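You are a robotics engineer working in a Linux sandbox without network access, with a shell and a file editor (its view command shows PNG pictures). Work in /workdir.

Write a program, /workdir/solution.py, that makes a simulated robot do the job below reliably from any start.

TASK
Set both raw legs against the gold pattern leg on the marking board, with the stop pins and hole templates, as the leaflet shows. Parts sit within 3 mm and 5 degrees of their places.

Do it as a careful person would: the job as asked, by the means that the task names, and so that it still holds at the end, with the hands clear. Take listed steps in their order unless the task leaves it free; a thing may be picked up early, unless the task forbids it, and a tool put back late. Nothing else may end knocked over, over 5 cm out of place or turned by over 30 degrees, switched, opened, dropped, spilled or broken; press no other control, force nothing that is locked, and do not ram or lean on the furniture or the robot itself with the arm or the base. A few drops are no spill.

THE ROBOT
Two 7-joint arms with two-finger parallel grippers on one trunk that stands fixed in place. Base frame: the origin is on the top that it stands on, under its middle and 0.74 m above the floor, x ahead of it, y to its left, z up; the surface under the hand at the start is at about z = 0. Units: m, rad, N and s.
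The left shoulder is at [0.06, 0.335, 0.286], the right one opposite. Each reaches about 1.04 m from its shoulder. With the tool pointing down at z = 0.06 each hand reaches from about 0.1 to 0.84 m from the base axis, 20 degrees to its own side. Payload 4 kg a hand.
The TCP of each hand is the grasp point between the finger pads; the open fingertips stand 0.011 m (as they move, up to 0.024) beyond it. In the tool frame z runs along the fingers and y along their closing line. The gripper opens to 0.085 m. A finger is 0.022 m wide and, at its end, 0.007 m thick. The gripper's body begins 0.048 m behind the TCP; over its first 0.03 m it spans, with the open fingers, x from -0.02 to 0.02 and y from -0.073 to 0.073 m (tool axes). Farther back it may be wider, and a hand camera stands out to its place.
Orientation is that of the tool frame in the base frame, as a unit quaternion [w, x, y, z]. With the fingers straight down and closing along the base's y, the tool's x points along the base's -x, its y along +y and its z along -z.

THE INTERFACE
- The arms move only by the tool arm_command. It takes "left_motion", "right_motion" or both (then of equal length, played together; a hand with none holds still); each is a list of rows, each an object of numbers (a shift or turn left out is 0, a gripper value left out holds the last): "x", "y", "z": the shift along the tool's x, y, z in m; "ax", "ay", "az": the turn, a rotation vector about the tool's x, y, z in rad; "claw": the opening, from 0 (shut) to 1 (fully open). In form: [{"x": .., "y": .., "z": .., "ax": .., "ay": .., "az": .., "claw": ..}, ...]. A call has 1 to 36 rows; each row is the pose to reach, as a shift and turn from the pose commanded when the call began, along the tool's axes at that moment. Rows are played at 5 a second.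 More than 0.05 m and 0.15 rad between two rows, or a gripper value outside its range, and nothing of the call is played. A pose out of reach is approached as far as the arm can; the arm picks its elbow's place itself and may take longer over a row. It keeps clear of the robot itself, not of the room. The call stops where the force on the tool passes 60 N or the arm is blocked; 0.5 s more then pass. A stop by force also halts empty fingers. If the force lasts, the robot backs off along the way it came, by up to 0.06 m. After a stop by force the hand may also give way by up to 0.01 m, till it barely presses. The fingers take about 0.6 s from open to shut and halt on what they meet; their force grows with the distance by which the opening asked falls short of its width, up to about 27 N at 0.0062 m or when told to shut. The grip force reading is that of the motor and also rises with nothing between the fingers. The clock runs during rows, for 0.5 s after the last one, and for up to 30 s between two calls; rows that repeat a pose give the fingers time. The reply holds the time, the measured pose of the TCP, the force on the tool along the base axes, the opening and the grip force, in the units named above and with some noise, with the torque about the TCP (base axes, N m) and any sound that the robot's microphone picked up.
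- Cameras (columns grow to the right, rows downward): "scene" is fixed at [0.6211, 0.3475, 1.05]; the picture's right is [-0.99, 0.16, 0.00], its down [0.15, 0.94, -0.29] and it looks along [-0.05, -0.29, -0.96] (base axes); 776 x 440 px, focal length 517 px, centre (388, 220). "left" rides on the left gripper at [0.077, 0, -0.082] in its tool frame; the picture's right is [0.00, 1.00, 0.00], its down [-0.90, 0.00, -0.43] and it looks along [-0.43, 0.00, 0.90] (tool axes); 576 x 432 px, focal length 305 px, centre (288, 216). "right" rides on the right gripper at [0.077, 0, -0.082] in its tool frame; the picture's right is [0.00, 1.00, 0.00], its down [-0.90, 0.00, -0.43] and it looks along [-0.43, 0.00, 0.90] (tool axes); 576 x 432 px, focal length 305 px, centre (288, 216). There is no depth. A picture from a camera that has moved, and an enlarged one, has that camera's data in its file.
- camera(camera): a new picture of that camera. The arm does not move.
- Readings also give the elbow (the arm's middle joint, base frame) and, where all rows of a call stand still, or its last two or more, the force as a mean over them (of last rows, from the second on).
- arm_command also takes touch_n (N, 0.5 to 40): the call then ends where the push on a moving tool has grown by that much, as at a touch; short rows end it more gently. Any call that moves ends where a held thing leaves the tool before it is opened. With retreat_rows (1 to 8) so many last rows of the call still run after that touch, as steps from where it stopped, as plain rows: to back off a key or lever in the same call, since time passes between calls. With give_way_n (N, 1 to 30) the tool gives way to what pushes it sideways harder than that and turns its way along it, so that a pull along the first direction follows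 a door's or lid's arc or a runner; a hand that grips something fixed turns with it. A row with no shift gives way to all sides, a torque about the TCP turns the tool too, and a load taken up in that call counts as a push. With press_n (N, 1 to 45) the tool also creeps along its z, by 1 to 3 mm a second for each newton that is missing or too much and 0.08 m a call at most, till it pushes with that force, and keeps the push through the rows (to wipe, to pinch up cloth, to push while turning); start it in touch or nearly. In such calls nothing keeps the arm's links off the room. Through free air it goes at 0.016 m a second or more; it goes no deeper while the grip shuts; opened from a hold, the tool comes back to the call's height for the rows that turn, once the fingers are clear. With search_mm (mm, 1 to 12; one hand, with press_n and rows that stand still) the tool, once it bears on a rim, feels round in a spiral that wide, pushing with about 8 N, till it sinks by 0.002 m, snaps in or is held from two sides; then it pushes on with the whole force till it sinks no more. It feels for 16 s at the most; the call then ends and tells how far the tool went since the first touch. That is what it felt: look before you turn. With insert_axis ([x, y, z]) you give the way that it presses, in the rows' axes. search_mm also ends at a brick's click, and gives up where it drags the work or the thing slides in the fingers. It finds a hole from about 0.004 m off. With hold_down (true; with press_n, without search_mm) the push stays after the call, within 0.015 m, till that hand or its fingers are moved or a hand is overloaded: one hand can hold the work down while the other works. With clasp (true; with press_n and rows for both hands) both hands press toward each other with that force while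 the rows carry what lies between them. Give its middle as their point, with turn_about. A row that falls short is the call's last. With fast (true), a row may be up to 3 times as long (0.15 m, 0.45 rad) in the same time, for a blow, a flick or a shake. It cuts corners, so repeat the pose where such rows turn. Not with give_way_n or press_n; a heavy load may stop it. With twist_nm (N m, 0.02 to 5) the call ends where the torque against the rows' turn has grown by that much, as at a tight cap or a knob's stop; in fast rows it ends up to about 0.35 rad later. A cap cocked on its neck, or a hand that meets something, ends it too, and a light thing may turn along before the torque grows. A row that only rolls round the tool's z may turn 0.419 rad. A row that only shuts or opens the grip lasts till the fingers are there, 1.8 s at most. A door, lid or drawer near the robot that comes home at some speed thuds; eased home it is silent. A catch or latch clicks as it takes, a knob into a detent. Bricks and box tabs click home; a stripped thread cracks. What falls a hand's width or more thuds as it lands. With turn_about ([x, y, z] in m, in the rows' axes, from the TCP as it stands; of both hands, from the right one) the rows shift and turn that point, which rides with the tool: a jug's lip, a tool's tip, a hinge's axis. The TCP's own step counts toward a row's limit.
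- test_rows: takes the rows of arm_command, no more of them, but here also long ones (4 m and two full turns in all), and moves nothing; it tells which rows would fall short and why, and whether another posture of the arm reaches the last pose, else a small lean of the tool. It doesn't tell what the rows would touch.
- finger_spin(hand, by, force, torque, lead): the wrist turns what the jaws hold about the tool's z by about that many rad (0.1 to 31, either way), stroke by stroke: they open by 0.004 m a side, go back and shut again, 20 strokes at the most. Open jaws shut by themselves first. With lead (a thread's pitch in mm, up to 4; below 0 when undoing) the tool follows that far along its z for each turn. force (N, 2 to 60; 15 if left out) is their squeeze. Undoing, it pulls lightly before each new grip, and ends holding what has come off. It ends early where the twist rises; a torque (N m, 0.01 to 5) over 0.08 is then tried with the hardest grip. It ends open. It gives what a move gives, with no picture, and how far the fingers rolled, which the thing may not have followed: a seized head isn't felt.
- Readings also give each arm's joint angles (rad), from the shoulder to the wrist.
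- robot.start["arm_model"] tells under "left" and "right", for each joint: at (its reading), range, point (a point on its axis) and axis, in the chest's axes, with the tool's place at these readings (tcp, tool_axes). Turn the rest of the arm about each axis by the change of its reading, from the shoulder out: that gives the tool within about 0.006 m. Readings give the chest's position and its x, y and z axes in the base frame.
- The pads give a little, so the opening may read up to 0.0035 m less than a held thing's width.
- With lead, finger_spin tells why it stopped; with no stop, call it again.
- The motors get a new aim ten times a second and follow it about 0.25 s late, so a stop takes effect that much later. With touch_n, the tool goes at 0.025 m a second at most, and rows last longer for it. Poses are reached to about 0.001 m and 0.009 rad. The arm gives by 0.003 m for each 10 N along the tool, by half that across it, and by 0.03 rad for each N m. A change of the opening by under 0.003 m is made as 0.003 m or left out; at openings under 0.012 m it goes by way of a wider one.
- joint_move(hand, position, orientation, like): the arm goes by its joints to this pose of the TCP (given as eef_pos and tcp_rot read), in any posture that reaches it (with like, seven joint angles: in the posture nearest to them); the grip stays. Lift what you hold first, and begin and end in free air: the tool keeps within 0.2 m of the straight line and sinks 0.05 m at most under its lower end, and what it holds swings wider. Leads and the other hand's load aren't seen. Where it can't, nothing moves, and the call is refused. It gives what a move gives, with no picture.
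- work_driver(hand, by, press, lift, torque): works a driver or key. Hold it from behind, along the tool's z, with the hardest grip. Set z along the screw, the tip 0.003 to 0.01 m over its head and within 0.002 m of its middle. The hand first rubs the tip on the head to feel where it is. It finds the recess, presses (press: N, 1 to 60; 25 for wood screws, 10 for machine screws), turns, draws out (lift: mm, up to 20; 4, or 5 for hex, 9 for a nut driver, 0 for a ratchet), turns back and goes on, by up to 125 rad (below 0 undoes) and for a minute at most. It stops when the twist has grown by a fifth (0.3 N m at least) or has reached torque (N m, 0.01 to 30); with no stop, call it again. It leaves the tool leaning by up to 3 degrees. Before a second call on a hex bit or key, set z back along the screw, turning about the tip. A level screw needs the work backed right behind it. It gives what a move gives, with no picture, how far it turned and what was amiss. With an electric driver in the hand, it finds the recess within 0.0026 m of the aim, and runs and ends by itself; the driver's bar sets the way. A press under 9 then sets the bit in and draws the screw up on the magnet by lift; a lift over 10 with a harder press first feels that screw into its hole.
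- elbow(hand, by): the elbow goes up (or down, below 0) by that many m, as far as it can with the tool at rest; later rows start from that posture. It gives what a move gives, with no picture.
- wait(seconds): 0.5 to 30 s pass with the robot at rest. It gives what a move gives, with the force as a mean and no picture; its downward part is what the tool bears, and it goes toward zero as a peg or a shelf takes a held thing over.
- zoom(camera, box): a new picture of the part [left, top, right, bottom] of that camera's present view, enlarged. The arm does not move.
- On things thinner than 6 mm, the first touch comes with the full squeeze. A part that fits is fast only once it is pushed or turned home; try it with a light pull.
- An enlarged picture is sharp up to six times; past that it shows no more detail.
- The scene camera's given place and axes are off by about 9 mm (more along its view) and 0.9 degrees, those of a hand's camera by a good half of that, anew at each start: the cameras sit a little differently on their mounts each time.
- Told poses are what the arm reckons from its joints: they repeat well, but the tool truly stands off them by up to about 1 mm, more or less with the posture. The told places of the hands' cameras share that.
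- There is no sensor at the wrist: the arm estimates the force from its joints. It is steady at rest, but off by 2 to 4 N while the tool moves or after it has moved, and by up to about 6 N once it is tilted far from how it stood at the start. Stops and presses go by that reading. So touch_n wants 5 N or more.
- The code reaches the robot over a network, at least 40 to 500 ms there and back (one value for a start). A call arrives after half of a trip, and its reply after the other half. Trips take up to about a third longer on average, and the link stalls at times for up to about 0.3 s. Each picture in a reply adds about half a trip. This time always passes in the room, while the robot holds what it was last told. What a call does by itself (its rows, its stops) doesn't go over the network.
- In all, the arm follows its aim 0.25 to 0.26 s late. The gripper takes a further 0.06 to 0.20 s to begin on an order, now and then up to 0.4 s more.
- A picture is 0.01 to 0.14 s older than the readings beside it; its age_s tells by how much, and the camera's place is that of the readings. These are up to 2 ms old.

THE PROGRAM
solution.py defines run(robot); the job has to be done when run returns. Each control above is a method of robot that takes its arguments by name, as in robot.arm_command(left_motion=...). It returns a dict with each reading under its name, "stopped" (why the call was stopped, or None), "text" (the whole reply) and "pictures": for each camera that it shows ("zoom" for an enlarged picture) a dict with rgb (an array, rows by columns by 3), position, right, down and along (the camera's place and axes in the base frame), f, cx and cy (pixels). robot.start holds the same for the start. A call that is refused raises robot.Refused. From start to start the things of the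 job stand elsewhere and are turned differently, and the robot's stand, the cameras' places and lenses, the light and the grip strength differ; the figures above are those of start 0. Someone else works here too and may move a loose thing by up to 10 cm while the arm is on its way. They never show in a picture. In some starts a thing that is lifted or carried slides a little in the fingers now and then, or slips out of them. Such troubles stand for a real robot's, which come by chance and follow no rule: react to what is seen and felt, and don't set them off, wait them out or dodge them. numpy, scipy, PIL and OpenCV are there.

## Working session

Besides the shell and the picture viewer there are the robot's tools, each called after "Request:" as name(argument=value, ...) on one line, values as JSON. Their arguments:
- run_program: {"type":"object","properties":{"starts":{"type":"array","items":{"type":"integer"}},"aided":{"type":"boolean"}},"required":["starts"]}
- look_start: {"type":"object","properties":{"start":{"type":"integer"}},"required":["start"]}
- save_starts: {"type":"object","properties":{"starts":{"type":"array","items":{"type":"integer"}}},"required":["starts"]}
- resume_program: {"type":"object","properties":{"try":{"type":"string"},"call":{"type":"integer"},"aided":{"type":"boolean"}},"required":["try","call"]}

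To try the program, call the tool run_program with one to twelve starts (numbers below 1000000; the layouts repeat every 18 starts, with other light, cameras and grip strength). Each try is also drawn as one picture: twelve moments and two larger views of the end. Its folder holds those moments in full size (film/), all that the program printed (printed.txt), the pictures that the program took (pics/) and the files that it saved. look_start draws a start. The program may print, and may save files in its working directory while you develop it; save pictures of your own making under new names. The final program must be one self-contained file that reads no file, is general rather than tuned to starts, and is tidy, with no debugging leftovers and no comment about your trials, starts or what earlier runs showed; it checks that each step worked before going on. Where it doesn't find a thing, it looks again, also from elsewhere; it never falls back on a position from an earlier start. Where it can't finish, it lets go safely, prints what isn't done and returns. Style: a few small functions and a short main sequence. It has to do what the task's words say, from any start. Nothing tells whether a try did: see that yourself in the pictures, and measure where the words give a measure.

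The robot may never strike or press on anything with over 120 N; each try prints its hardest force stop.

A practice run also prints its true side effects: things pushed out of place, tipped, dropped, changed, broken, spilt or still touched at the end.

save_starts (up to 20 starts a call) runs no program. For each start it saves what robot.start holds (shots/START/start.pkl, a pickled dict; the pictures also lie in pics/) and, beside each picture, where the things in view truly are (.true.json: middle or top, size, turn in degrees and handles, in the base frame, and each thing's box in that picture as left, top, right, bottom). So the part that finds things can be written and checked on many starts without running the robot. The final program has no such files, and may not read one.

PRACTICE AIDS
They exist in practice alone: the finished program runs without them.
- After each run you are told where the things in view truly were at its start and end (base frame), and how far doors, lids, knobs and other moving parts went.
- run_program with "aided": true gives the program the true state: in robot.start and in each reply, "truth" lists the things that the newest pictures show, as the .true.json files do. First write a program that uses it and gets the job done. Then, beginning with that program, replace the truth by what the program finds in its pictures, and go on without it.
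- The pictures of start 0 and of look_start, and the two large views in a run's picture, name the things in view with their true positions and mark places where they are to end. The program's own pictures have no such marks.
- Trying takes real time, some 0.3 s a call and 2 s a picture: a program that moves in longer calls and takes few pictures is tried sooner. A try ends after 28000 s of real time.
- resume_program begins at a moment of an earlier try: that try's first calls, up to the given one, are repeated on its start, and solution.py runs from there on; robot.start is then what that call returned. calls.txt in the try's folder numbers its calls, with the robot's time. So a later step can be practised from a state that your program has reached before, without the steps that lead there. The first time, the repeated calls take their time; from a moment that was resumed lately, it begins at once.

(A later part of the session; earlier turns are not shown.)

```bash
cd /workdir && cat src/00*.py src/10_geometry.py src/20_things.py
```

```text
"""Set the pattern leg, two raw legs, two stop pins and two hole templates on the marking board.

Every thing is known by its shape and is found by fitting that shape to edges in the pictures.
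Poses are 4 x 4 matrices in the base frame. Shapes are given in mm, all else in m and rad.
"""
from contextlib import suppress
from dataclasses import dataclass, replace
from functools import cache
from itertools import islice, pairwise, product

import cv2
import numpy as np
from numpy.linalg import inv, norm
from scipy.ndimage import gaussian_filter1d
from scipy.spatial import ConvexHull
from scipy.spatial.transform import Rotation

MM = 0.001


class Trouble(Exception):
    """A step did not work as planned."""


# ---------------------------------------------------------------- geometry

def pose(position=(0, 0, 0), turn=(0, 0, 0)):
    matrix = np.eye(4)
    matrix[:3, :3] = Rotation.from_rotvec(turn).as_matrix()
    matrix[:3, 3] = position
    return matrix


def spin(x=0.0, y=0.0, z=0.0):
    """A turn by degrees about x, then y, then z."""
    return pose(turn=Rotation.from_euler("xyz", [x, y, z], degrees=True).as_rotvec())


def shifted(poses, shift):
    poses = np.array(poses)
    poses[..., :3, 3] += shift
    return poses


def raised(poses, height):
    return shifted(poses, (0, 0, height))


def apply(poses, points):
    return np.atleast_2d(points) @ poses[..., :3, :3].swapaxes(-1, -2) + poses[..., None, :3, 3]


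def turn_of(matrix):
    return Rotation.from_matrix(matrix[..., :3, :3]).as_rotvec()


def difference(a, b):
    """Distance and angle between two poses."""
    return norm(a[:3, 3] - b[:3, 3]), norm(turn_of(inv(a) @ b))


def between(a, b, step, turn_step):
    """Evenly spaced poses on the straight way from a to b, without a."""
    distance, angle = difference(a, b)
    count = int(max(1, np.ceil(distance / step), np.ceil(angle / turn_step)))
    share = np.arange(1, count + 1)[:, None] / count
    poses = shifted(np.tile(a, (count, 1, 1)), share * (b[:3, 3] - a[:3, 3]))
    poses[:, :3, :3] = a[:3, :3] @ Rotation.from_rotvec(share * turn_of(inv(a) @ b)).as_matrix()
    return poses


def unit(vectors):
    return vectors / np.maximum(norm(vectors, axis=-1, keepdims=True), 1e-12)


def box(x, y, z):
    return np.array(list(product(x, y, z)), float)


def circle(x, y, z, radius, corners=24):
    angle = np.arange(corners) * 2 * np.pi / corners
    return np.c_[x + radius * np.cos(angle), y + radius * np.sin(angle), np.full(corners, z)]


def lathe(x, y, *profile):
    return np.vstack([circle(x, y, z, radius) for z, radius in profile])


class Shape:
    """Convex pieces and flat round marks, with their edges cut into short bits."""

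    def __init__(self, pieces, marks=(), bit=8):
        self.pieces = [piece * MM for piece in pieces]
        self.corners = np.vstack(self.pieces)
        self.middle = (self.corners.min(0) + self.corners.max(0)) / 2
        self.radius = norm(self.corners - self.middle, axis=1).max()
        hulls = [ConvexHull(piece) for piece in self.pieces]
        self.balance = np.average([piece.mean(0) for piece in self.pieces], 0, [hull.volume for hull in hulls])
        self.planes = [np.unique(hull.equations.round(7), axis=0) for hull in hulls]
        edges = [edge for hull in hulls for edge in self.edges_of(hull)]
        for ring in (circle(*mark) * MM for mark in marks):
            edges += [(a, b, (0, 0, 1), (0, 0, 1), a) for a, b in zip(ring, np.roll(ring, 1, 0))]
        bits = []
        for a, b, left, right, core in edges:
            count = int(np.ceil(norm(b - a) / (bit * MM)))
            bits += [(a + (b - a) * (i + 0.5) / count, (b - a) / count / 2, left, right, core)
                     for i in range(count)]
        bits = np.array(bits)
        at, left, right = bits[:, 0], bits[:, 2] * 0.3 * MM, bits[:, 3] * 0.3 * MM
        flush = (self.distance(at + left - right) < 0) | (self.distance(at - left + right) < 0)
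        flush &= self.distance(at + left + right) > 0
        self.at, self.half, self.left, self.right, core = bits[~flush].swapaxes(0, 1)
        bend = (self.left * self.right).sum(1)
        self.sharp = (bend < 0.8) | (bend > 0.99999)
        self.inner = 0.6 * self.at + 0.4 * core
        points = np.vstack([self.corners, self.at, self.inner])
        self.skin = points[np.unique((points / (1.5 * bit * MM)).round(), axis=0, return_index=True)[1]]

    @staticmethod
    def edges_of(hull):
        for i, (triangle, neighbours) in enumerate(zip(hull.simplices, hull.neighbors)):
            for k, j in enumerate(neighbours):
                left, right = hull.equations[[i, j], :3]
                if i < j and left @ right < 0.9999:
                    yield *hull.points[np.delete(triangle, k)], left, right, hull.points.mean(0)

    def distance(self, points):
        """How far the points are outside the shape; never overstated."""
        return np.min([(p[:, :3] @ points.T + p[:, 3:]).max(0) for p in self.planes], axis=0)

    def hides(self, points, eye):
        hidden = np.zeros(len(points), bool)
        for planes in self.planes:
            height = points @ planes[:, :3].T + planes[:, 3] + MM
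            slope = (eye - points) @ planes[:, :3].T + 1e-12
            enter = np.where(slope < 0, -height / slope, 0).max(1)
            leave = np.where(slope > 0, -height / slope, 1).min(1)
            hidden |= enter.clip(0, 1) < leave.clip(0, 1)
        return hidden

    def outline(self, eye):
        """The edge bits that show from the eye, which is given in the shape's frame."""
        sight = unit(eye - self.at)
        facing = np.sort([(self.left * sight).sum(1), (self.right * sight).sum(1)], axis=0)
        shown = np.flatnonzero((facing[0] < 0) & (facing[1] > 0) | self.sharp & (facing[0] > 0.2))
        return shown[~self.hides(self.at[shown], eye)]


# ---------------------------------------------------------------- the things of the job

@dataclass(eq=False)
class Kind:
    name: str
    shape: Shape
    colour: str = ""
    rests: tuple = (np.eye(4),)     # the ways in which it can lie on the table
    turns: int = 1                  # how often it looks the same in a turn about its own z
    grips: tuple = ()
    sink: float = 0.0               # how deep it goes into its seat
    lean: float = 90.0              # how far the tool may lean when it is seated, in degrees
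    ends: tuple = ((0, 0, 0),) * 2  # a light and a dark point, by which its ends are told apart


@dataclass(eq=False)
class Thing:
    kind: Kind
    pose: np.ndarray

    @property
    def middle(self):
        return apply(self.pose, self.kind.shape.middle)[0]

    @property
    def skin(self):
        return apply(self.pose, self.kind.shape.skin)

    def moved(self, motion):
        return Thing(self.kind, motion @ self.pose)


@dataclass(eq=False)
class Grip:
    pose: np.ndarray                # of the tool, in the thing's frame
    width: float
    cost: float


def fingertip(gap):
    """How far the fingertips stand beyond the TCP."""
    return np.interp(gap, [0.016, 0.042, 0.060, 0.085], [0.0242, 0.022, 0.0189, 0.0108])


def place(x, y, z, *turn):
    return pose(np.array([x, y, z]) * MM) @ spin(*turn)


def grips(frame, width, yaws, tilts, depth, sides=(0,), cost=0.0):
    """Grips from the frame's z side. Its origin lies on the pads by depth from the tips and by side from their middle."""
    return [Grip(frame @ spin(180, tilt, yaw) @ place(side, 0, depth - fingertip(width * MM) / MM),
                 width * MM, cost + abs(side) / 20) for yaw, tilt, side in product(yaws, tilts, sides)]


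def low_grips(frame, width, yaws, cost):
    """Grips across a rod along the frame's z that leave the fingers clear of what the rod lies on."""
    return [grip for tilt in np.radians([30, 45, 60, 75, 90]) for grip in grips(
        frame, width, yaws, np.degrees([tilt, -tilt]), (6.4 - 11 * np.cos(tilt)) / np.sin(tilt), cost=cost)]


def lying(shape, *turns):
    return [raised(turn, -apply(turn, shape.corners)[:, 2].min()) for turn in turns]


def leg(name, colour, cut, holes):
    bar, length, edge = (-47.8, -32.2), (-47.8, 47.8), 41.75
    plate = [(-47.8, -47.8), (edge, -47.8), (edge, edge - cut), (edge - cut, edge), (-47.8, edge)]
    shape = Shape([box(bar, bar, (0, 177.8)), box(length, bar, (0, 15.8)), box(bar, length, (0, 15.8)),
                   np.array([(x, y, z) for x, y in plate for z in (0, 3)])], holes)
    yaws = range(0, 360, 90)
    holds = (grips(place(-40, -40, 160), 16, yaws, [0], 14, sides=(0, -6, 6))
             + grips(place(-40, -40, 160), 16, yaws, (-15, 15), 14, sides=(0, -10, 10))
             + grips(place(-40, -40, 145), 16, yaws, (-30, 30, -45, 45, -60, 60, -75, 75), 19))
    for height in (60, 85, 110):
        holds += low_grips(place(-40, -40, height), 16, yaws, 3)
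    for bar_end in (place(-40, 30, 8, -90), place(30, -40, 8, -90, 0, -90)):
        holds += grips(bar_end, 16, (0, 180), range(-60, 61, 20), 14, cost=3)
    return Kind(name, shape, colour, lying(shape, spin(), spin(x=90), spin(y=-90)), 1, holds, 9 * MM, 20)


def pin():
    shape = Shape([lathe(0, 0, (14, 8), (55, 8), (56, 7)), lathe(0, 0, (0, 4), (1, 5), (14, 5))], bit=5)
    holds = grips(place(0, 0, 47), 16, [0], (0, -15, 15, -30, 30, -45, 45), 10)
    for height, width, cost in [(44, 16, 1), (54, 16, 4), (30, 16, 3), (2, 10, 6)]:
        holds += low_grips(place(0, 0, height), width, [0], cost)
    for depth, cost in [(5, 3), (2, 5)]:
        holds += grips(place(0, 0, 28, 90), 56, (0, 180), [0], depth, (0, -6, 6, -10, 10), cost)
    return Kind("stop pin", shape, "dark", lying(shape, spin(), spin(y=90)), 24, holds, 14 * MM,
                ends=((0, 0, 7), (0, 0, 49)))


def template():
    feet = [box((-9, 9), (16.7 * side, 20.7 * side), (0, 10)) for side in (-1, 1)]
    shape = Shape([box((-9, 9), (-20.7, 20.7), (10, 22)), *feet],
                  [(0, 8, 22, 3.7), (0, -8, 22, 6.2), (0, -8, 22, 4.2)], bit=4)
    upright, around = range(-45, 46, 15), range(-180, 180, 15)
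    holds = (grips(place(0, 0, 16), 41.4, (0, 180), upright, 7) + grips(place(0, 0, 17), 18, (90, 270), upright, 5, cost=0.5)
             + grips(place(0, 0, 16), 18, (90, 270), around, 3, cost=2))
    for depth, cost in [(-1, 2), (-5, 4)]:
        holds += grips(place(0, 0, 11), 41.4, (0, 180), around, depth, cost=cost)
    rests = lying(shape, spin(), spin(y=90), spin(y=-90), spin(x=180), spin(x=90), spin(x=-90))
    return Kind("hole template", shape, "red", rests, 1, holds, 10 * MM, ends=((0, 8, 22), (0, -8, 22)))


def board():
    tops = [((-93.3, -88.8), (-58.4, -30.4)), ((-100.9, -94.8), (-12.5, 19.5)), ((102.1, 108.2), (-14.5, 1.5))]
    stops = [np.vstack([box(x, y, [24.1]), box(np.add(x, (-2, 2)), np.add(y, (-2, 2)), (16, 22.1))])
             for top in tops for x, y in (top, top[::-1])]
    dowel = lathe(-59.4, -59.4, (16, 3.25), (23, 3.25), (26, 1.5))
    holes = [(12.05, 80.2, 15.2, 5.5), (80.2, 12.05, 15.2, 5.5)]
    washers = [(x, y, 17.4, 8) for x, y in product((-106.1, 106.1), repeat=2)]
    slab = box((-119.4, 119.4), (-119.4, 119.4), (0, 16))
    return Kind("marking board", Shape([slab, dowel, *stops], holes + washers), "blue")


def leaflet():
    sheet = np.array([(x, y, z) for x, z in [(-96.5, 0), (96.5, 0), (53.5, 265)] for y in (-210, 210)], float)
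    return Kind("leaflet", Shape([sheet], bit=20), "pale")


GOLD = leg("gold pattern leg", "gold", 16.3, [(15, 15, 3, 3.75), (36, -40, 16, 2.5), (-40, 36, 16, 2.5)])
RAW = leg("raw leg", "grey", 0, [])
PIN, TEMPLATE, BOARD, LEAFLET = pin(), template(), board(), leaflet()
BLOCK = Kind("pin block", Shape([box((-50, 50), (-22, 22), (0, 22))], [(-25, 0, 22, 5.5), (25, 0, 22, 5.5)], 5),
             "wood", turns=2)
WALL = Kind("wall", Shape([box((0, 500), (-1500, 1500), (0, 1500))], bit=1000))
STAND = Kind("robot's stand", Shape([
    lathe(0, 0, (0, 50), (85, 50)), box((-105, 72), (-27, 27), (85, 112)),
    np.vstack([circle(0, 0, 110, 22), circle(-215, 0, 1000, 22)]),
    *[lathe(60, y, (0, 52), (335, 52)) for y in (-330, 330)]], bit=1000))


@dataclass(eq=False)
class Step:
    name: str
    kind: Kind
    place: np.ndarray               # in the board's frame, whose x points to the leaflet
    bias: tuple = (0, 0, 0)         # mm off the place, away from other parts and toward the chamfers


STEPS = [Step("gold pattern leg", GOLD, place(-44.4, -44.4, 16, 0, 0, 180)),
         Step("left raw leg", RAW, place(-44.4, 51.6, 16, 0, 0, 90), (-0.6, 0.6, 0)),
         Step("far raw leg", RAW, place(51.6, -44.4, 16, 0, 0, -90), (0.6, -0.6, 0)),
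         Step("left stop pin", PIN, place(12.05, 80.2, 2), (0.6, 0, 0)),
         Step("far stop pin", PIN, place(80.2, 12.05, 2), (0, 0.6, 0)),
         Step("near hole template", TEMPLATE, place(-80.4, 3.6, 22, 0, 0, 180)),
         Step("right hole template", TEMPLATE, place(3.6, -80.4, 22, 0, 0, 90))]cat: 'src/00*.py': No such file or directory
```

```bash
cd /workdir && cat src/30_planning.py src/40_vision.py
```

```text
# ---------------------------------------------------------------- reach and free room

UPPER_ARM, FOREARM, WRIST_TO_TCP = 0.4208, 0.3145, 0.3095
CAMERA = pose((0.077, 0, -0.082)) @ spin(y=-25.5) @ spin(z=90)
BACK_OFF = pose((0, 0, -0.06))
FINGER_ROOM, LIFT = 10 * MM, 32 * MM
LINKS = np.array([link for link in product((-1, 0, 1), repeat=4) if 0 < norm(link) < 2])
RANDOM = np.random.default_rng(0)


def posture(shoulder, tools):
    """Joint angles with the elbow up, the elbow and wrist points, and how far the nearest joint limit is."""
    wrist = tools[:, :3, 3] - WRIST_TO_TCP * tools[:, :3, 2]
    x, y, z = (wrist - shoulder).T
    out, span, heading = np.hypot(x, y), np.sqrt(x * x + y * y + z * z), np.arctan2(y, x)
    bend = np.arccos(np.clip((span**2 - UPPER_ARM**2 - FOREARM**2) / (2 * UPPER_ARM * FOREARM), -1, 1))
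    lean = np.arctan2(out, z) - np.arctan2(FOREARM * np.sin(bend), UPPER_ARM + FOREARM * np.cos(bend))
    elbow = shoulder + UPPER_ARM * np.c_[np.sin(lean) * x / out, np.sin(lean) * y / out, np.cos(lean)]
    side, ahead = np.c_[-y, x, 0 * z] / out[:, None], unit(wrist - elbow)
    hand = np.stack([np.cross(side, ahead), side, ahead], axis=1) @ tools[:, :3, :3]
    twist, nod = np.arctan2(hand[:, 1, 2], hand[:, 0, 2]), np.arccos(hand[:, 2, 2].clip(-1, 1))
    roll = np.arctan2(-hand[:, 2, 1], hand[:, 2, 0])
    slack = np.min([2.48 - bend, bend - 0.3, 1.95 - nod, nod - 0.2, 1.8 - abs(twist), 2.75 - abs(roll),
                    2.4 - abs(heading), 5 * (out - 0.15)], axis=0)
    return np.c_[heading, lean, 0 * lean, bend, twist, nod, roll], elbow, wrist, slack


def filled(x, y, z, radius):
    """Balls (x, y, z, radius) that fill a box given in mm."""
    axes = [np.linspace(a + radius, b - radius, int(np.ceil((b - a - 2 * radius) / (1.6 * radius))) + 1)
            for a, b in (x, y, z)]
    return box(*axes) @ np.eye(3, 4) * MM + (0, 0, 0, radius * MM)


@cache
def hand_balls(gap):
    """The hand in its tool frame, as balls; all but the fingers with room to spare."""
    y, tip = gap / 2 / MM, fingertip(gap) / MM
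    finger = np.vstack([filled((-11, 11), (y, y + 7), (tip - 38, tip), 3.5),
                        filled((-11, 11), (y, y + 10), (tip - 24, tip - 8), 5),
                        filled((-11, 11), (y, y + 14), (tip - 44, tip - 18), 7),
                        filled((-14, 14), (y + 2, y + 34), (tip - 66, tip - 36), 14),
                        filled((-20, 20), (25, 77), (-100, -38), 20)])
    body = [filled((-28, 28), (-45, 45), (-110, -46), 28), filled((-46, 46), (-46, 46), (-265, -85), 46),
            filled((-54, 54), (-54, 54), (-364, -230), 54), filled((30, 92), (-54, 54), (-188, -130), 29),
            filled((55, 105), (-25, 25), (-135, -73), 25)]
    return np.vstack([finger, finger * (1, -1, 1, 1), *body])


@cache
def hand_in_view(gap):
    """What the hand hides from its own camera."""
    y, tip = gap / 2 / MM - 1.5, fingertip(gap) / MM
    finger = np.vstack([box((-14, 14), (y, y + 17), [tip + 3]), box((-18, 18), (y, y + 44), [tip - 36]),
                        box((-24, 24), (max(y - 25, 5), 85), [-65])])
    return Kind("hand", Shape([finger, finger * (1, -1, 1), box((-28, 28), (-50, 50), (-70, -46))], bit=1000))


def clearance(balls, things):
    """For each set of balls, the least distance to the table and the things, up to 3 cm."""
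    flat = balls.reshape(-1, 4)
    x, y, z, radii = np.float32(flat.T).copy()
    room, reach = np.minimum(z - radii, 0.03), radii + 0.03
    lows, highs = np.array([x, y, z]) - reach, np.array([x, y, z]) + reach
    for thing in things:
        corners = np.float32(apply(thing.pose, thing.kind.shape.corners))[..., None]
        near = np.flatnonzero(((lows < corners.max(0)) & (highs > corners.min(0))).all(0))
        if len(near):
            distance = thing.kind.shape.distance(apply(inv(thing.pose), flat[near, :3])) - radii[near]
            room[near] = np.minimum(room[near], distance)
    return room.reshape(balls.shape[:-1]).min(-1)


def robot_balls(shoulder, tools, gap, load=None):
    """Hand, load and arm at each of the tool poses. The load's pose is in the tool frame."""
    balls = hand_balls(round(gap, 3))
    if load:
        balls = np.vstack([balls, load.skin @ np.eye(3, 4)])
    _, elbow, wrist, _ = posture(shoulder, tools)
    share = np.linspace(0, 1, 6)[:, None, None]
    links = np.vstack([elbow + share * (wrist - elbow), elbow + 0.45 * share * (shoulder - elbow)]).swapaxes(0, 1)
    radii = np.r_[balls[:, 3], np.linspace(0.1, 0.06, 6), np.linspace(0.1, 0.08, 6)]
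    points = np.concatenate([apply(tools, balls[:, :3]), links], axis=1)
    return np.dstack([points, np.broadcast_to(radii, points.shape[:2])])


def effort(shoulder, tools, gap, things, load=None):
    """How awkward each tool pose is: infinite if it is out of reach or touches something."""
    slack = posture(shoulder, tools)[3]
    room = np.zeros(len(tools))
    if (slack > 0).any():
        room[slack > 0] = clearance(robot_balls(shoulder, tools[slack > 0], gap, load), things)
    return np.where(room > 1 * MM, 0.006 / (room + 1e-9) + (0.5 - slack).clip(0), np.inf)


def lattice(shoulder, start, goal):
    """Tool poses by four whole numbers: swing about the shoulder, reach, height and turn. The start is at zero.

    Returns the function that gives the poses, and the numbers of the goal."""
    x, y, z = (np.array([start[:3, 3], goal[:3, 3]]) - shoulder).T
    first, last = np.c_[np.arctan2(y, x), np.hypot(x, y), z, (0, 1)]
    turn = turn_of(pose(turn=(0, 0, first[0] - last[0])) @ goal @ inv(start))

    def poses(changes, rounds):
        heading, out, up, share = (first + changes).T
        swing = Rotation.from_rotvec(np.outer(changes[:, 0] + 2 * np.pi * rounds * share, (0, 0, 1)))
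        tools = np.tile(start, (len(changes), 1, 1))
        tools[:, :3, :3] = (swing * Rotation.from_rotvec(np.outer(share, turn))).as_matrix() @ start[:3, :3]
        tools[:, :3, 3] = shoulder + np.c_[out * np.cos(heading), out * np.sin(heading), up]
        return tools

    roll = posture(shoulder, poses(np.linspace(0 * first, last - first, 40), 0))[0][:, 6]
    rounds = round((np.unwrap(roll)[-1] - roll[-1]) / (2 * np.pi))
    mesh = np.array([0.05, 0.022, 0.025, 0.22 / max(norm(turn + (0, 0, 2 * np.pi * rounds)), 0.22)])
    end = ((last - first) / mesh).round().astype(int)
    end[3] = max(end[3], 1)

    def nodes(numbers):
        share = np.where(end != 0, numbers / np.where(end, end, 1), numbers[:, 3:] / end[3]).clip(0, 1)
        return poses(numbers * mesh + share * (last - first - end * mesh), rounds)

    return nodes, end


def harm(tools, load, things):
    """How bad a fall of the load would be from each tool pose: by its height and by what is under it."""
    height = apply(tools, load.skin)[..., 2].min(1)
    ground = apply(tools, load.middle) * (1, 1, 0) @ np.eye(3, 4) + (0, 0, 0.06, 0.03)
    return 15 * height + 30 * (0.03 - clearance(ground, things))


def cheapest_path(tolls, toll_of, first, last, limit):
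    """The cheapest chain of cells of the array from first to last, by A* search. Unknown tolls are asked for."""
    def cells(indices):
        return np.transpose(np.unravel_index(indices, tolls.shape))

    flat, links = tolls.reshape(-1), LINKS @ tolls.strides // tolls.itemsize
    start, goal = np.ravel_multi_index(np.transpose([first, last]), tolls.shape)
    spent, before, front = np.full(flat.size, np.inf), np.zeros(flat.size, int), np.array([start])
    spent[start] = asked = 0
    while len(front) and asked < 50000:
        ahead = norm(cells(front) - last, axis=1)
        outlook = spent[front] + 2.2 * ahead
        if outlook.min() >= min(spent[goal], limit):
            break
        now, front = np.split(front[outlook.argsort()], [2 + len(front) // 30])
        near = now[:, None] + links
        fresh = np.unique(near[np.isnan(flat[near])])
        flat[fresh], asked = toll_of(cells(fresh)) if len(fresh) else 0, asked + len(fresh)
        costs = spent[now, None] + flat[near] * norm(LINKS, axis=1)
        better = np.argwhere(costs < spent[near])
        better = tuple(better[np.argsort(-costs[tuple(better.T)])].T)
        spent[near[better]], before[near[better]] = costs[better], now[better[0]]
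        front = np.union1d(front, near[better])
    path = [goal]
    while path[0] != start and np.isfinite(spent[goal]):
        path.insert(0, before[path[0]])
    return cells(path), spent[goal]


def find_way(shoulder, start, goal, gap, things, load=None, limit=np.inf):
    """Poses from start to goal that keep clear of the things, closer together where it is tight, and their cost."""
    nodes, end = lattice(shoulder, start, goal)
    origin = (12, 12, 2, 1) - np.minimum(end, 0)
    tolls = np.pad(np.full(abs(end) + (23, 23, 13, 1), np.nan), 1, constant_values=np.inf)

    def toll_of(cells):
        tools = nodes(cells - origin)
        costs = effort(shoulder, tools, gap, things, load)
        return 0.3 + costs + 5 * costs**2 + (harm(tools, load, things) if load else 0)

    cramped, blocked = np.isinf(effort(shoulder, np.array([start, goal]), gap, things, load))
    for _ in range(0 if blocked else 12):
        path, cost = cheapest_path(tolls, toll_of, origin, origin + end, limit)
        if np.isinf(cost):
            break
        stretches = [between(a, b, 0.008, 0.04) for a, b in pairwise(nodes(path - origin))]
        costs = [effort(shoulder, stretch, gap, things, load) for stretch in stretches]
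        bad = [k for k in range(int(cramped), len(costs)) if np.isinf(costs[k]).any()]
        if not bad:
            way = np.vstack(stretches)
            return way[(np.hstack(costs) > 0.6) | (np.arange(len(way))[::-1] % 3 == 0)], cost
        tolls[tuple(path[max(bad[0], 1)])] = np.inf
    return None, np.inf


@dataclass
class Move:
    """One way to take a thing and set it down at a goal."""
    arm: "Arm"
    thing: Thing
    grip: Grip                      # in the frame of the thing as it lies
    goal: np.ndarray
    cost: float
    step: Step = None               # the step whose place the goal is, if any


def same_turns(kind):
    return np.array([spin(z=360 * k / kind.turns) for k in range(kind.turns)])


def grip_costs(arm, kind, at, things, lean=90):
    """For each of its like turns and each grip, how awkward it is to come to or leave a thing at that pose."""
    tools = at @ same_turns(kind)[:, None] @ np.array([grip.pose for grip in kind.grips])
    widths, down = np.array([grip.width for grip in kind.grips]), -tools[..., 2, 2]
    slant = abs(tools[..., 2, 1])
    lever = norm((apply(tools, (0, 0, 0.012)) - apply(at, kind.shape.balance))[..., 0, :2], axis=-1)
    costs = np.where((slant < 0.4) & (down > np.cos(np.radians(lean))) & (lever < 0.08),
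                     3 * (1 - down) + 4 * slant + (lever / 0.03)**3, np.inf)
    with_it = things + [Thing(kind, at)]
    for width in set(widths):
        for step, lift, gap, around in [(np.eye(4), 0, width + FINGER_ROOM, with_it), (np.eye(4), 0, width, things),
                                        (np.eye(4), LIFT, width, things), (BACK_OFF, 0, width + FINGER_ROOM, with_it)]:
            left = (widths == width) & np.isfinite(costs)
            if left.any():
                costs[left] += effort(arm.shoulder, raised(tools[left] @ step, lift), gap, around) / 2
    return costs


def free_spots(kind, things, board, count):
    """Random poses in which a thing of that kind could lie on the table with room around it."""
    found = []
    while len(found) < count:
        rest = kind.rests[max(RANDOM.integers(-1, len(kind.rests)), 0)]
        spot = board.pose @ pose(RANDOM.uniform((-0.3, -0.42, 0), (0.16, 0.42, 0))) @ spin(z=RANDOM.uniform(0, 360)) @ rest
        if clearance(apply(spot, kind.shape.skin) * (1, 1, 0) @ np.eye(3, 4) + (0, 0, 0.05, 0.02), things) > 0.025:
            found.append(spot)
    return found


def moves(arms, thing, goal, things, spots):
    """The easiest moves of the thing to the goal; or, with spots, to one of those from which it can get there."""
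    kind, turns, places = thing.kind, same_turns(thing.kind), np.array([goal, *spots])
    own = np.array([grip.cost for grip in kind.grips])
    taking = np.array([grip_costs(arm, kind, thing.pose, things) for arm in arms]) + own
    if np.isinf(taking).all():
        return
    setting = np.array([[grip_costs(arm, kind, at, things, 90 if count else kind.lean) for arm in arms]
                        for count, at in enumerate(places)])
    easiest, onward = setting.min(2), np.r_[0, np.full(len(spots), np.inf)]
    for _ in range(3 if spots else 0):
        onward[1:] = 10 + (easiest[1:] + own + (easiest + onward[:, None, None]).min(0)).min((1, 2))
    onward += [4 * difference(thing.pose, at)[0] + 10 * difference(at, goal)[0] for at in places]
    onward[0] += np.inf if spots else 0
    goals = places[:, None, None] @ turns @ inv(turns)[:, None]
    turning = 0.2 * norm(turn_of((inv(thing.pose) @ goals).reshape(-1, 4, 4)), axis=1).reshape(goals.shape[:3])
    total = taking[:, :, None] + setting[:, :, None] + (turning + onward[:, None, None])[:, None, ..., None]
    while np.isfinite(total.min()):
        at, arm, taken, put, grip = best = np.unravel_index(total.argmin(), total.shape)
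        yield Move(arms[arm], thing, replace(kind.grips[grip], pose=turns[taken] @ kind.grips[grip].pose),
                   goals[at, taken, put], total[best])
        total[at, arm] += 0.3
        total[at, arm, :, :, grip] += 0.5
        total[best] = np.inf


# ---------------------------------------------------------------- seeing

def tones(rgb):
    """Brightness, redness and yellowness, as logarithms so that shadows keep their colour."""
    red, green, blue = cv2.split(np.log(cv2.GaussianBlur(rgb.astype(np.float32), (0, 0), 0.8) + 10))
    return cv2.merge([(red + green + blue) / 3, red - green, green - blue])


def wood_tone(rgb):
    pixels = tones(rgb)[::3, ::3].reshape(-1, 3)
    return np.median(pixels[(pixels[:, 1] > 0.08) & (pixels[:, 2] > 0.1)], axis=0)


def sample(image, pixels):
    flat = pixels.reshape(len(pixels), -1, 2).astype(np.float32)
    return cv2.remap(image, flat, None, cv2.INTER_LINEAR).reshape(pixels.shape[:-1] + image.shape[2:])


class View:
    """A picture from a hand camera, with what is known to be in the way of things in it."""

    def __init__(self, picture, mount, wood, hand):
        axes = np.transpose([picture["right"], picture["down"], picture["along"]])
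        self.told = pose(picture["position"], turn_of(axes))
        self.pose = self.told @ mount
        self.focal, self.centre = picture["f"], np.array([picture["cx"], picture["cy"]]) - 0.5
        self.size = np.array(picture["rgb"].shape[1::-1])
        self.image = tones(picture["rgb"]) - np.float32(wood)
        self.image[..., 0] -= np.median(self.image[..., 0])
        self.hand = hand

    @property
    def eye(self):
        return self.pose[:3, 3]

    def pixels(self, points):
        seen = (points - self.eye) @ self.pose[:3, :3]
        return seen[..., :2] / np.maximum(seen[..., 2:], 0.01) * self.focal + self.centre

    def scale(self, point):
        """Pixels to a metre at that point."""
        return self.focal / norm(point - self.eye)

    def shows(self, points, things):
        pixels = self.pixels(points)
        shown = ((pixels > 3) & (pixels < self.size - 4)).all(1)
        for thing in [self.hand] + things:
            back = inv(thing.pose)
            shown[shown] = ~thing.kind.shape.hides(apply(back, points[shown]), apply(back, self.eye)[0])
        return shown

    def outline(self, thing, things):
        """The edge bits of the thing that this picture should show."""
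        bits = thing.kind.shape.outline(apply(inv(thing.pose), self.eye)[0])
        return bits[self.shows(apply(thing.pose, thing.kind.shape.at[bits]), things)]

    def colour(self, name):
        """How well each pixel has that colour, from 0 to 1."""
        light, red, yellow = cv2.split(self.image)
        grey = np.minimum((-red - yellow - 0.17) / 0.1, np.minimum(-yellow - 0.04, red + 0.36) / 0.05)
        fits = {"blue": lambda: np.minimum(-red - 0.28, -yellow - 0.25) / 0.08,
                "gold": lambda: np.minimum(yellow - red - 0.1, -red - 0.01) / 0.05,
                "red": lambda: (red - 0.12) / 0.12,
                "grey": lambda: grey,
                "dark": lambda: np.minimum(np.minimum(-light / 4 - red - yellow - 0.2, 2 * red + 0.72) / 0.12, (0.25 - light) / 0.3),
                "pale": lambda: np.minimum((light - 0.1) / 0.2, np.minimum(-red - 0.06, red + 0.36) / 0.05),
                "wood": lambda: np.minimum((light - 0.06) / 0.15, (0.09 - abs(red)) / 0.04)}
        return fits[name]().clip(0, 1)


EDGE_WEIGHTS = np.float32([1, 2, 2])
RESTING = (0.01, 0.01, 1e-5, 1e-5, 1e-5, 0.2)
UNSURE = (0.01, 0.01, 0.008, 0.01, 0.01, 0.2)
FALLEN = (0.008, 0.008, 0.002, 0.12, 0.12, 0.2)
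ASKEW = (0.003, 0.003, 0.003, 0.05, 0.05, 0.05)
BOLTED = (0.003, 0.003, 0.002, 0.004, 0.004, 0.005)
HELD = (0.004, 0.002, 0.004, 0.015, 0.06, 0.03)


def edge_profiles(view, ends, reach):
    """For bits between two pixel ends: their middles, normals, and the edge strength along each normal."""
    middle, along = ends.mean(0), ends[1] - ends[0]
    normal = unit(along[:, ::-1] * (-1, 1))
    offsets = np.arange(-reach - 1, reach + 2)
    line = middle[:, None] + np.linspace(-0.45, 0.45, 5)[:, None] * along[:, None]
    values = sample(view.image, line[:, :, None] + offsets[:, None] * normal[:, None, None]).mean(1)
    return middle, normal, norm((values[:, 2:] - values[:, :-2]) * EDGE_WEIGHTS, axis=2)


def match_edges(view, thing, bits, within):
    """The likeliest edge for each bit within about that distance: its pixel, normal and weight."""
    shape, sigma = thing.kind.shape, max(within * view.scale(thing.middle), 1.2)
    ends = view.pixels(apply(thing.pose, shape.at[bits] + shape.half[bits] * [[[-1]], [[1]]]))
    reach = int(2.5 * sigma) + 1
    middle, normal, strength = edge_profiles(view, ends, reach)
    before, here, after = strength[:, :-2], strength[:, 1:-1], strength[:, 2:]
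    offsets = np.arange(1 - reach, reach) + 0.5 * (after - before) / np.maximum(2 * here - before - after, 1e-6)
    merit = ((here >= before) & (here > after)) * here**2 / (here**2 + 0.12**2) * np.exp(-0.5 * (offsets / sigma)**2)
    best = np.arange(len(bits)), (merit * here**0.3).argmax(1)
    length = np.minimum(norm(ends[1] - ends[0], axis=1) / view.scale(thing.middle) / (4 * MM), 1)
    return middle + normal * offsets[best][:, None].clip(-reach, reach), normal, merit[best], length


def fit(scene, spread, things, first):
    """Fit the numbers x, each about 0 +- spread, so that the (view, thing) pairs of scene(x) match the pictures."""
    x, spread = np.zeros(len(spread)), np.asarray(spread)
    bits = [view.outline(thing, things) for view, thing in scene(x)]
    for within in np.geomspace(first, 0.3 * MM, 8) if any(map(len, bits)) else ():
        edges = [match_edges(*pair, shown, within) if len(shown) else None for pair, shown in zip(scene(x), bits)]

        def misses(x):
            return np.concatenate([
                ((view.pixels(apply(thing.pose, thing.kind.shape.at[shown])) - edge[0]) * edge[1]).sum(1)
                / max(0.5 * within * view.scale(thing.middle), 0.7)
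                for (view, thing), shown, edge in zip(scene(x), bits, edges) if edge])

        miss, trust = misses(x), np.concatenate([edge[2] * edge[3] for edge in edges if edge])
        slopes = np.transpose([misses(x + step) - miss for step in np.diag(spread) / 100]) * 100
        step = np.zeros(len(x))
        for _ in range(5):
            weighted = slopes.T * trust / (1 + (miss + slopes @ step)**2) / 4
            step = -np.linalg.solve(weighted @ slopes + np.eye(len(x)), weighted @ miss + x / spread)
        x = x + step * spread
    return x


def offset(views, group, things, spread, first, frame):
    """The motion that brings the group of things to where the pictures show it, spread along the frame's axes."""
    def motion(x):
        return frame @ pose(x[:3], x[3:]) @ inv(frame)

    def scene(x):
        shift = motion(x)
        return [(view, thing.moved(shift)) for view in views for thing in group]

    return motion(fit(scene, spread, things, first))


def refine(views, thing, things, spread, first=2 * MM):
    return thing.moved(offset(views, [thing], things, spread, first, pose(thing.middle)))


def lower_parts(*things):
    points = np.vstack([thing.skin for thing in things])
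    return points[points[:, 2] < points[:, 2].min() + 0.09]


def right_way_round(view, thing):
    """From -1 to 1: whether the thing's light end shows lighter than its dark end."""
    light, dark = sample(view.image, view.pixels(apply(thing.pose, np.array(thing.kind.ends) * MM)))[:, 0]
    return np.clip(light - dark, -1, 1)


def quality(view, thing, things, share=0.15):
    """How well the thing shows where it is thought to be, from 0 to 1, if that share of its outline is in sight."""
    shape, bits = thing.kind.shape, view.outline(thing, things)
    if len(bits) < max(share * len(shape.outline(apply(inv(thing.pose), view.eye)[0])), 10):
        return 0.0
    _, _, merit, length = match_edges(view, thing, bits, 0.5 * MM)
    colour = sample(view.colour(thing.kind.colour), view.pixels(apply(thing.pose, shape.inner[bits]))).mean()
    return np.average(merit, weights=length) * min(1.0, colour / 0.4)


def edge_maps(view, step):
    """Edge strength for eight directions, spread out by the step in pixels."""
    image = cv2.GaussianBlur(view.image * EDGE_WEIGHTS, (0, 0), max(step / 4, 0.3))
    dx, dy = (cv2.Sobel(image, -1, k, 1 - k) * max(step / 4, 1) / 4 for k in (1, 0))
    strength = (dx * dx + dy * dy).sum(2)
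    angle = np.arctan2(2 * (dx * dy).sum(2), (dx * dx - dy * dy).sum(2))
    strength = strength / (strength + 0.15**2)
    wide = np.ones((int(step) | 1,) * 2)
    maps = np.array([cv2.GaussianBlur(cv2.dilate(strength * np.exp(4 * np.cos(angle - k * np.pi / 4) - 4), wide),
                                      (0, 0), step / 3) for k in range(8)])
    return maps - 0.5 * np.array([cv2.blur(one, (int(8 * step),) * 2) for one in maps])


def search(view, kind, rests, spot, reach, things):
    """Poses near the spot, in any of those rests and yaws, that suit the picture best."""
    shape = kind.shape
    step = max(shape.radius / 25, reach / 12)
    grid = box(*[np.arange(-reach, reach + MM / 10, step)] * 2, [0])
    edges, colour = edge_maps(view, max(step * view.scale(spot), 1)), view.colour(kind.colour)
    found = []
    for rest in rests:
        yaws = 360 / (kind.turns if rest[2, 2] > 0.9 else 1)
        for yaw in np.arange(0, yaws, np.degrees(2 * step / shape.radius)):
            at = spin(z=yaw) @ rest
            at = shifted(at, (spot - apply(at, shape.middle)[0]) * (1, 1, 0))
            bits = view.outline(Thing(kind, at), things)
            if len(bits) < 12:
                continue
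            length = norm(shape.half[bits], axis=1).cumsum()
            bits = bits[np.searchsorted(length, np.linspace(0, length[-1], 90))]
            points = apply(at, shape.at[bits])
            along = view.pixels(apply(at, shape.at[bits] + shape.half[bits])) - view.pixels(points)
            way = (np.arctan2(along[:, 1], along[:, 0]) * 8 / np.pi + 4).round().astype(int) % 8
            u, v = view.pixels(points + grid[:, None]).round().clip(0, view.size - 1).astype(int).transpose(2, 0, 1)
            inner = sample(colour, view.pixels(apply(at, shape.inner[bits[::2]]) + grid[:, None]))
            score = edges[way, v, u].mean(1) + 0.3 * inner.mean(1)
            found.append((score.max(), Thing(kind, shifted(at, grid[score.argmax()]))))
    best = [thing for _, thing in sorted(found, key=lambda pair: -pair[0])[:5]]
    return best + [thing.moved(pose(thing.middle) @ spin(z=180) @ pose(-thing.middle)) for thing in best[:3]], step


def spots(view, kind, centre, things, floor):
    """Places around the centre, just over the floor, with a patch of the kind's colour and size."""
    cell = max(kind.shape.radius / 12, 3 * MM)
    axis = np.arange(-0.45, 0.45, cell)
    points = box(axis, axis, [min(kind.shape.middle[2], 0.015)]) + centre * (1, 1, 0)
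    points[:, 2] += floor(points)
    colour = sample(view.colour(kind.colour), view.pixels(points).reshape(len(axis), -1, 2)).ravel()
    colour[colour > 0] *= view.shows(points[colour > 0], things)
    size = np.ptp(kind.shape.corners, axis=0)[:2].mean() / cell
    near, far = (cv2.GaussianBlur(colour.reshape(len(axis), -1), (0, 0), size * k) for k in (0.35, 1.0))
    score = near - 0.8 * far
    peaks = np.flatnonzero((score == cv2.dilate(score, np.ones((int(size) | 1,) * 2))) & (score > 0.1))
    return points[peaks[np.argsort(-score.ravel()[peaks])]]
```

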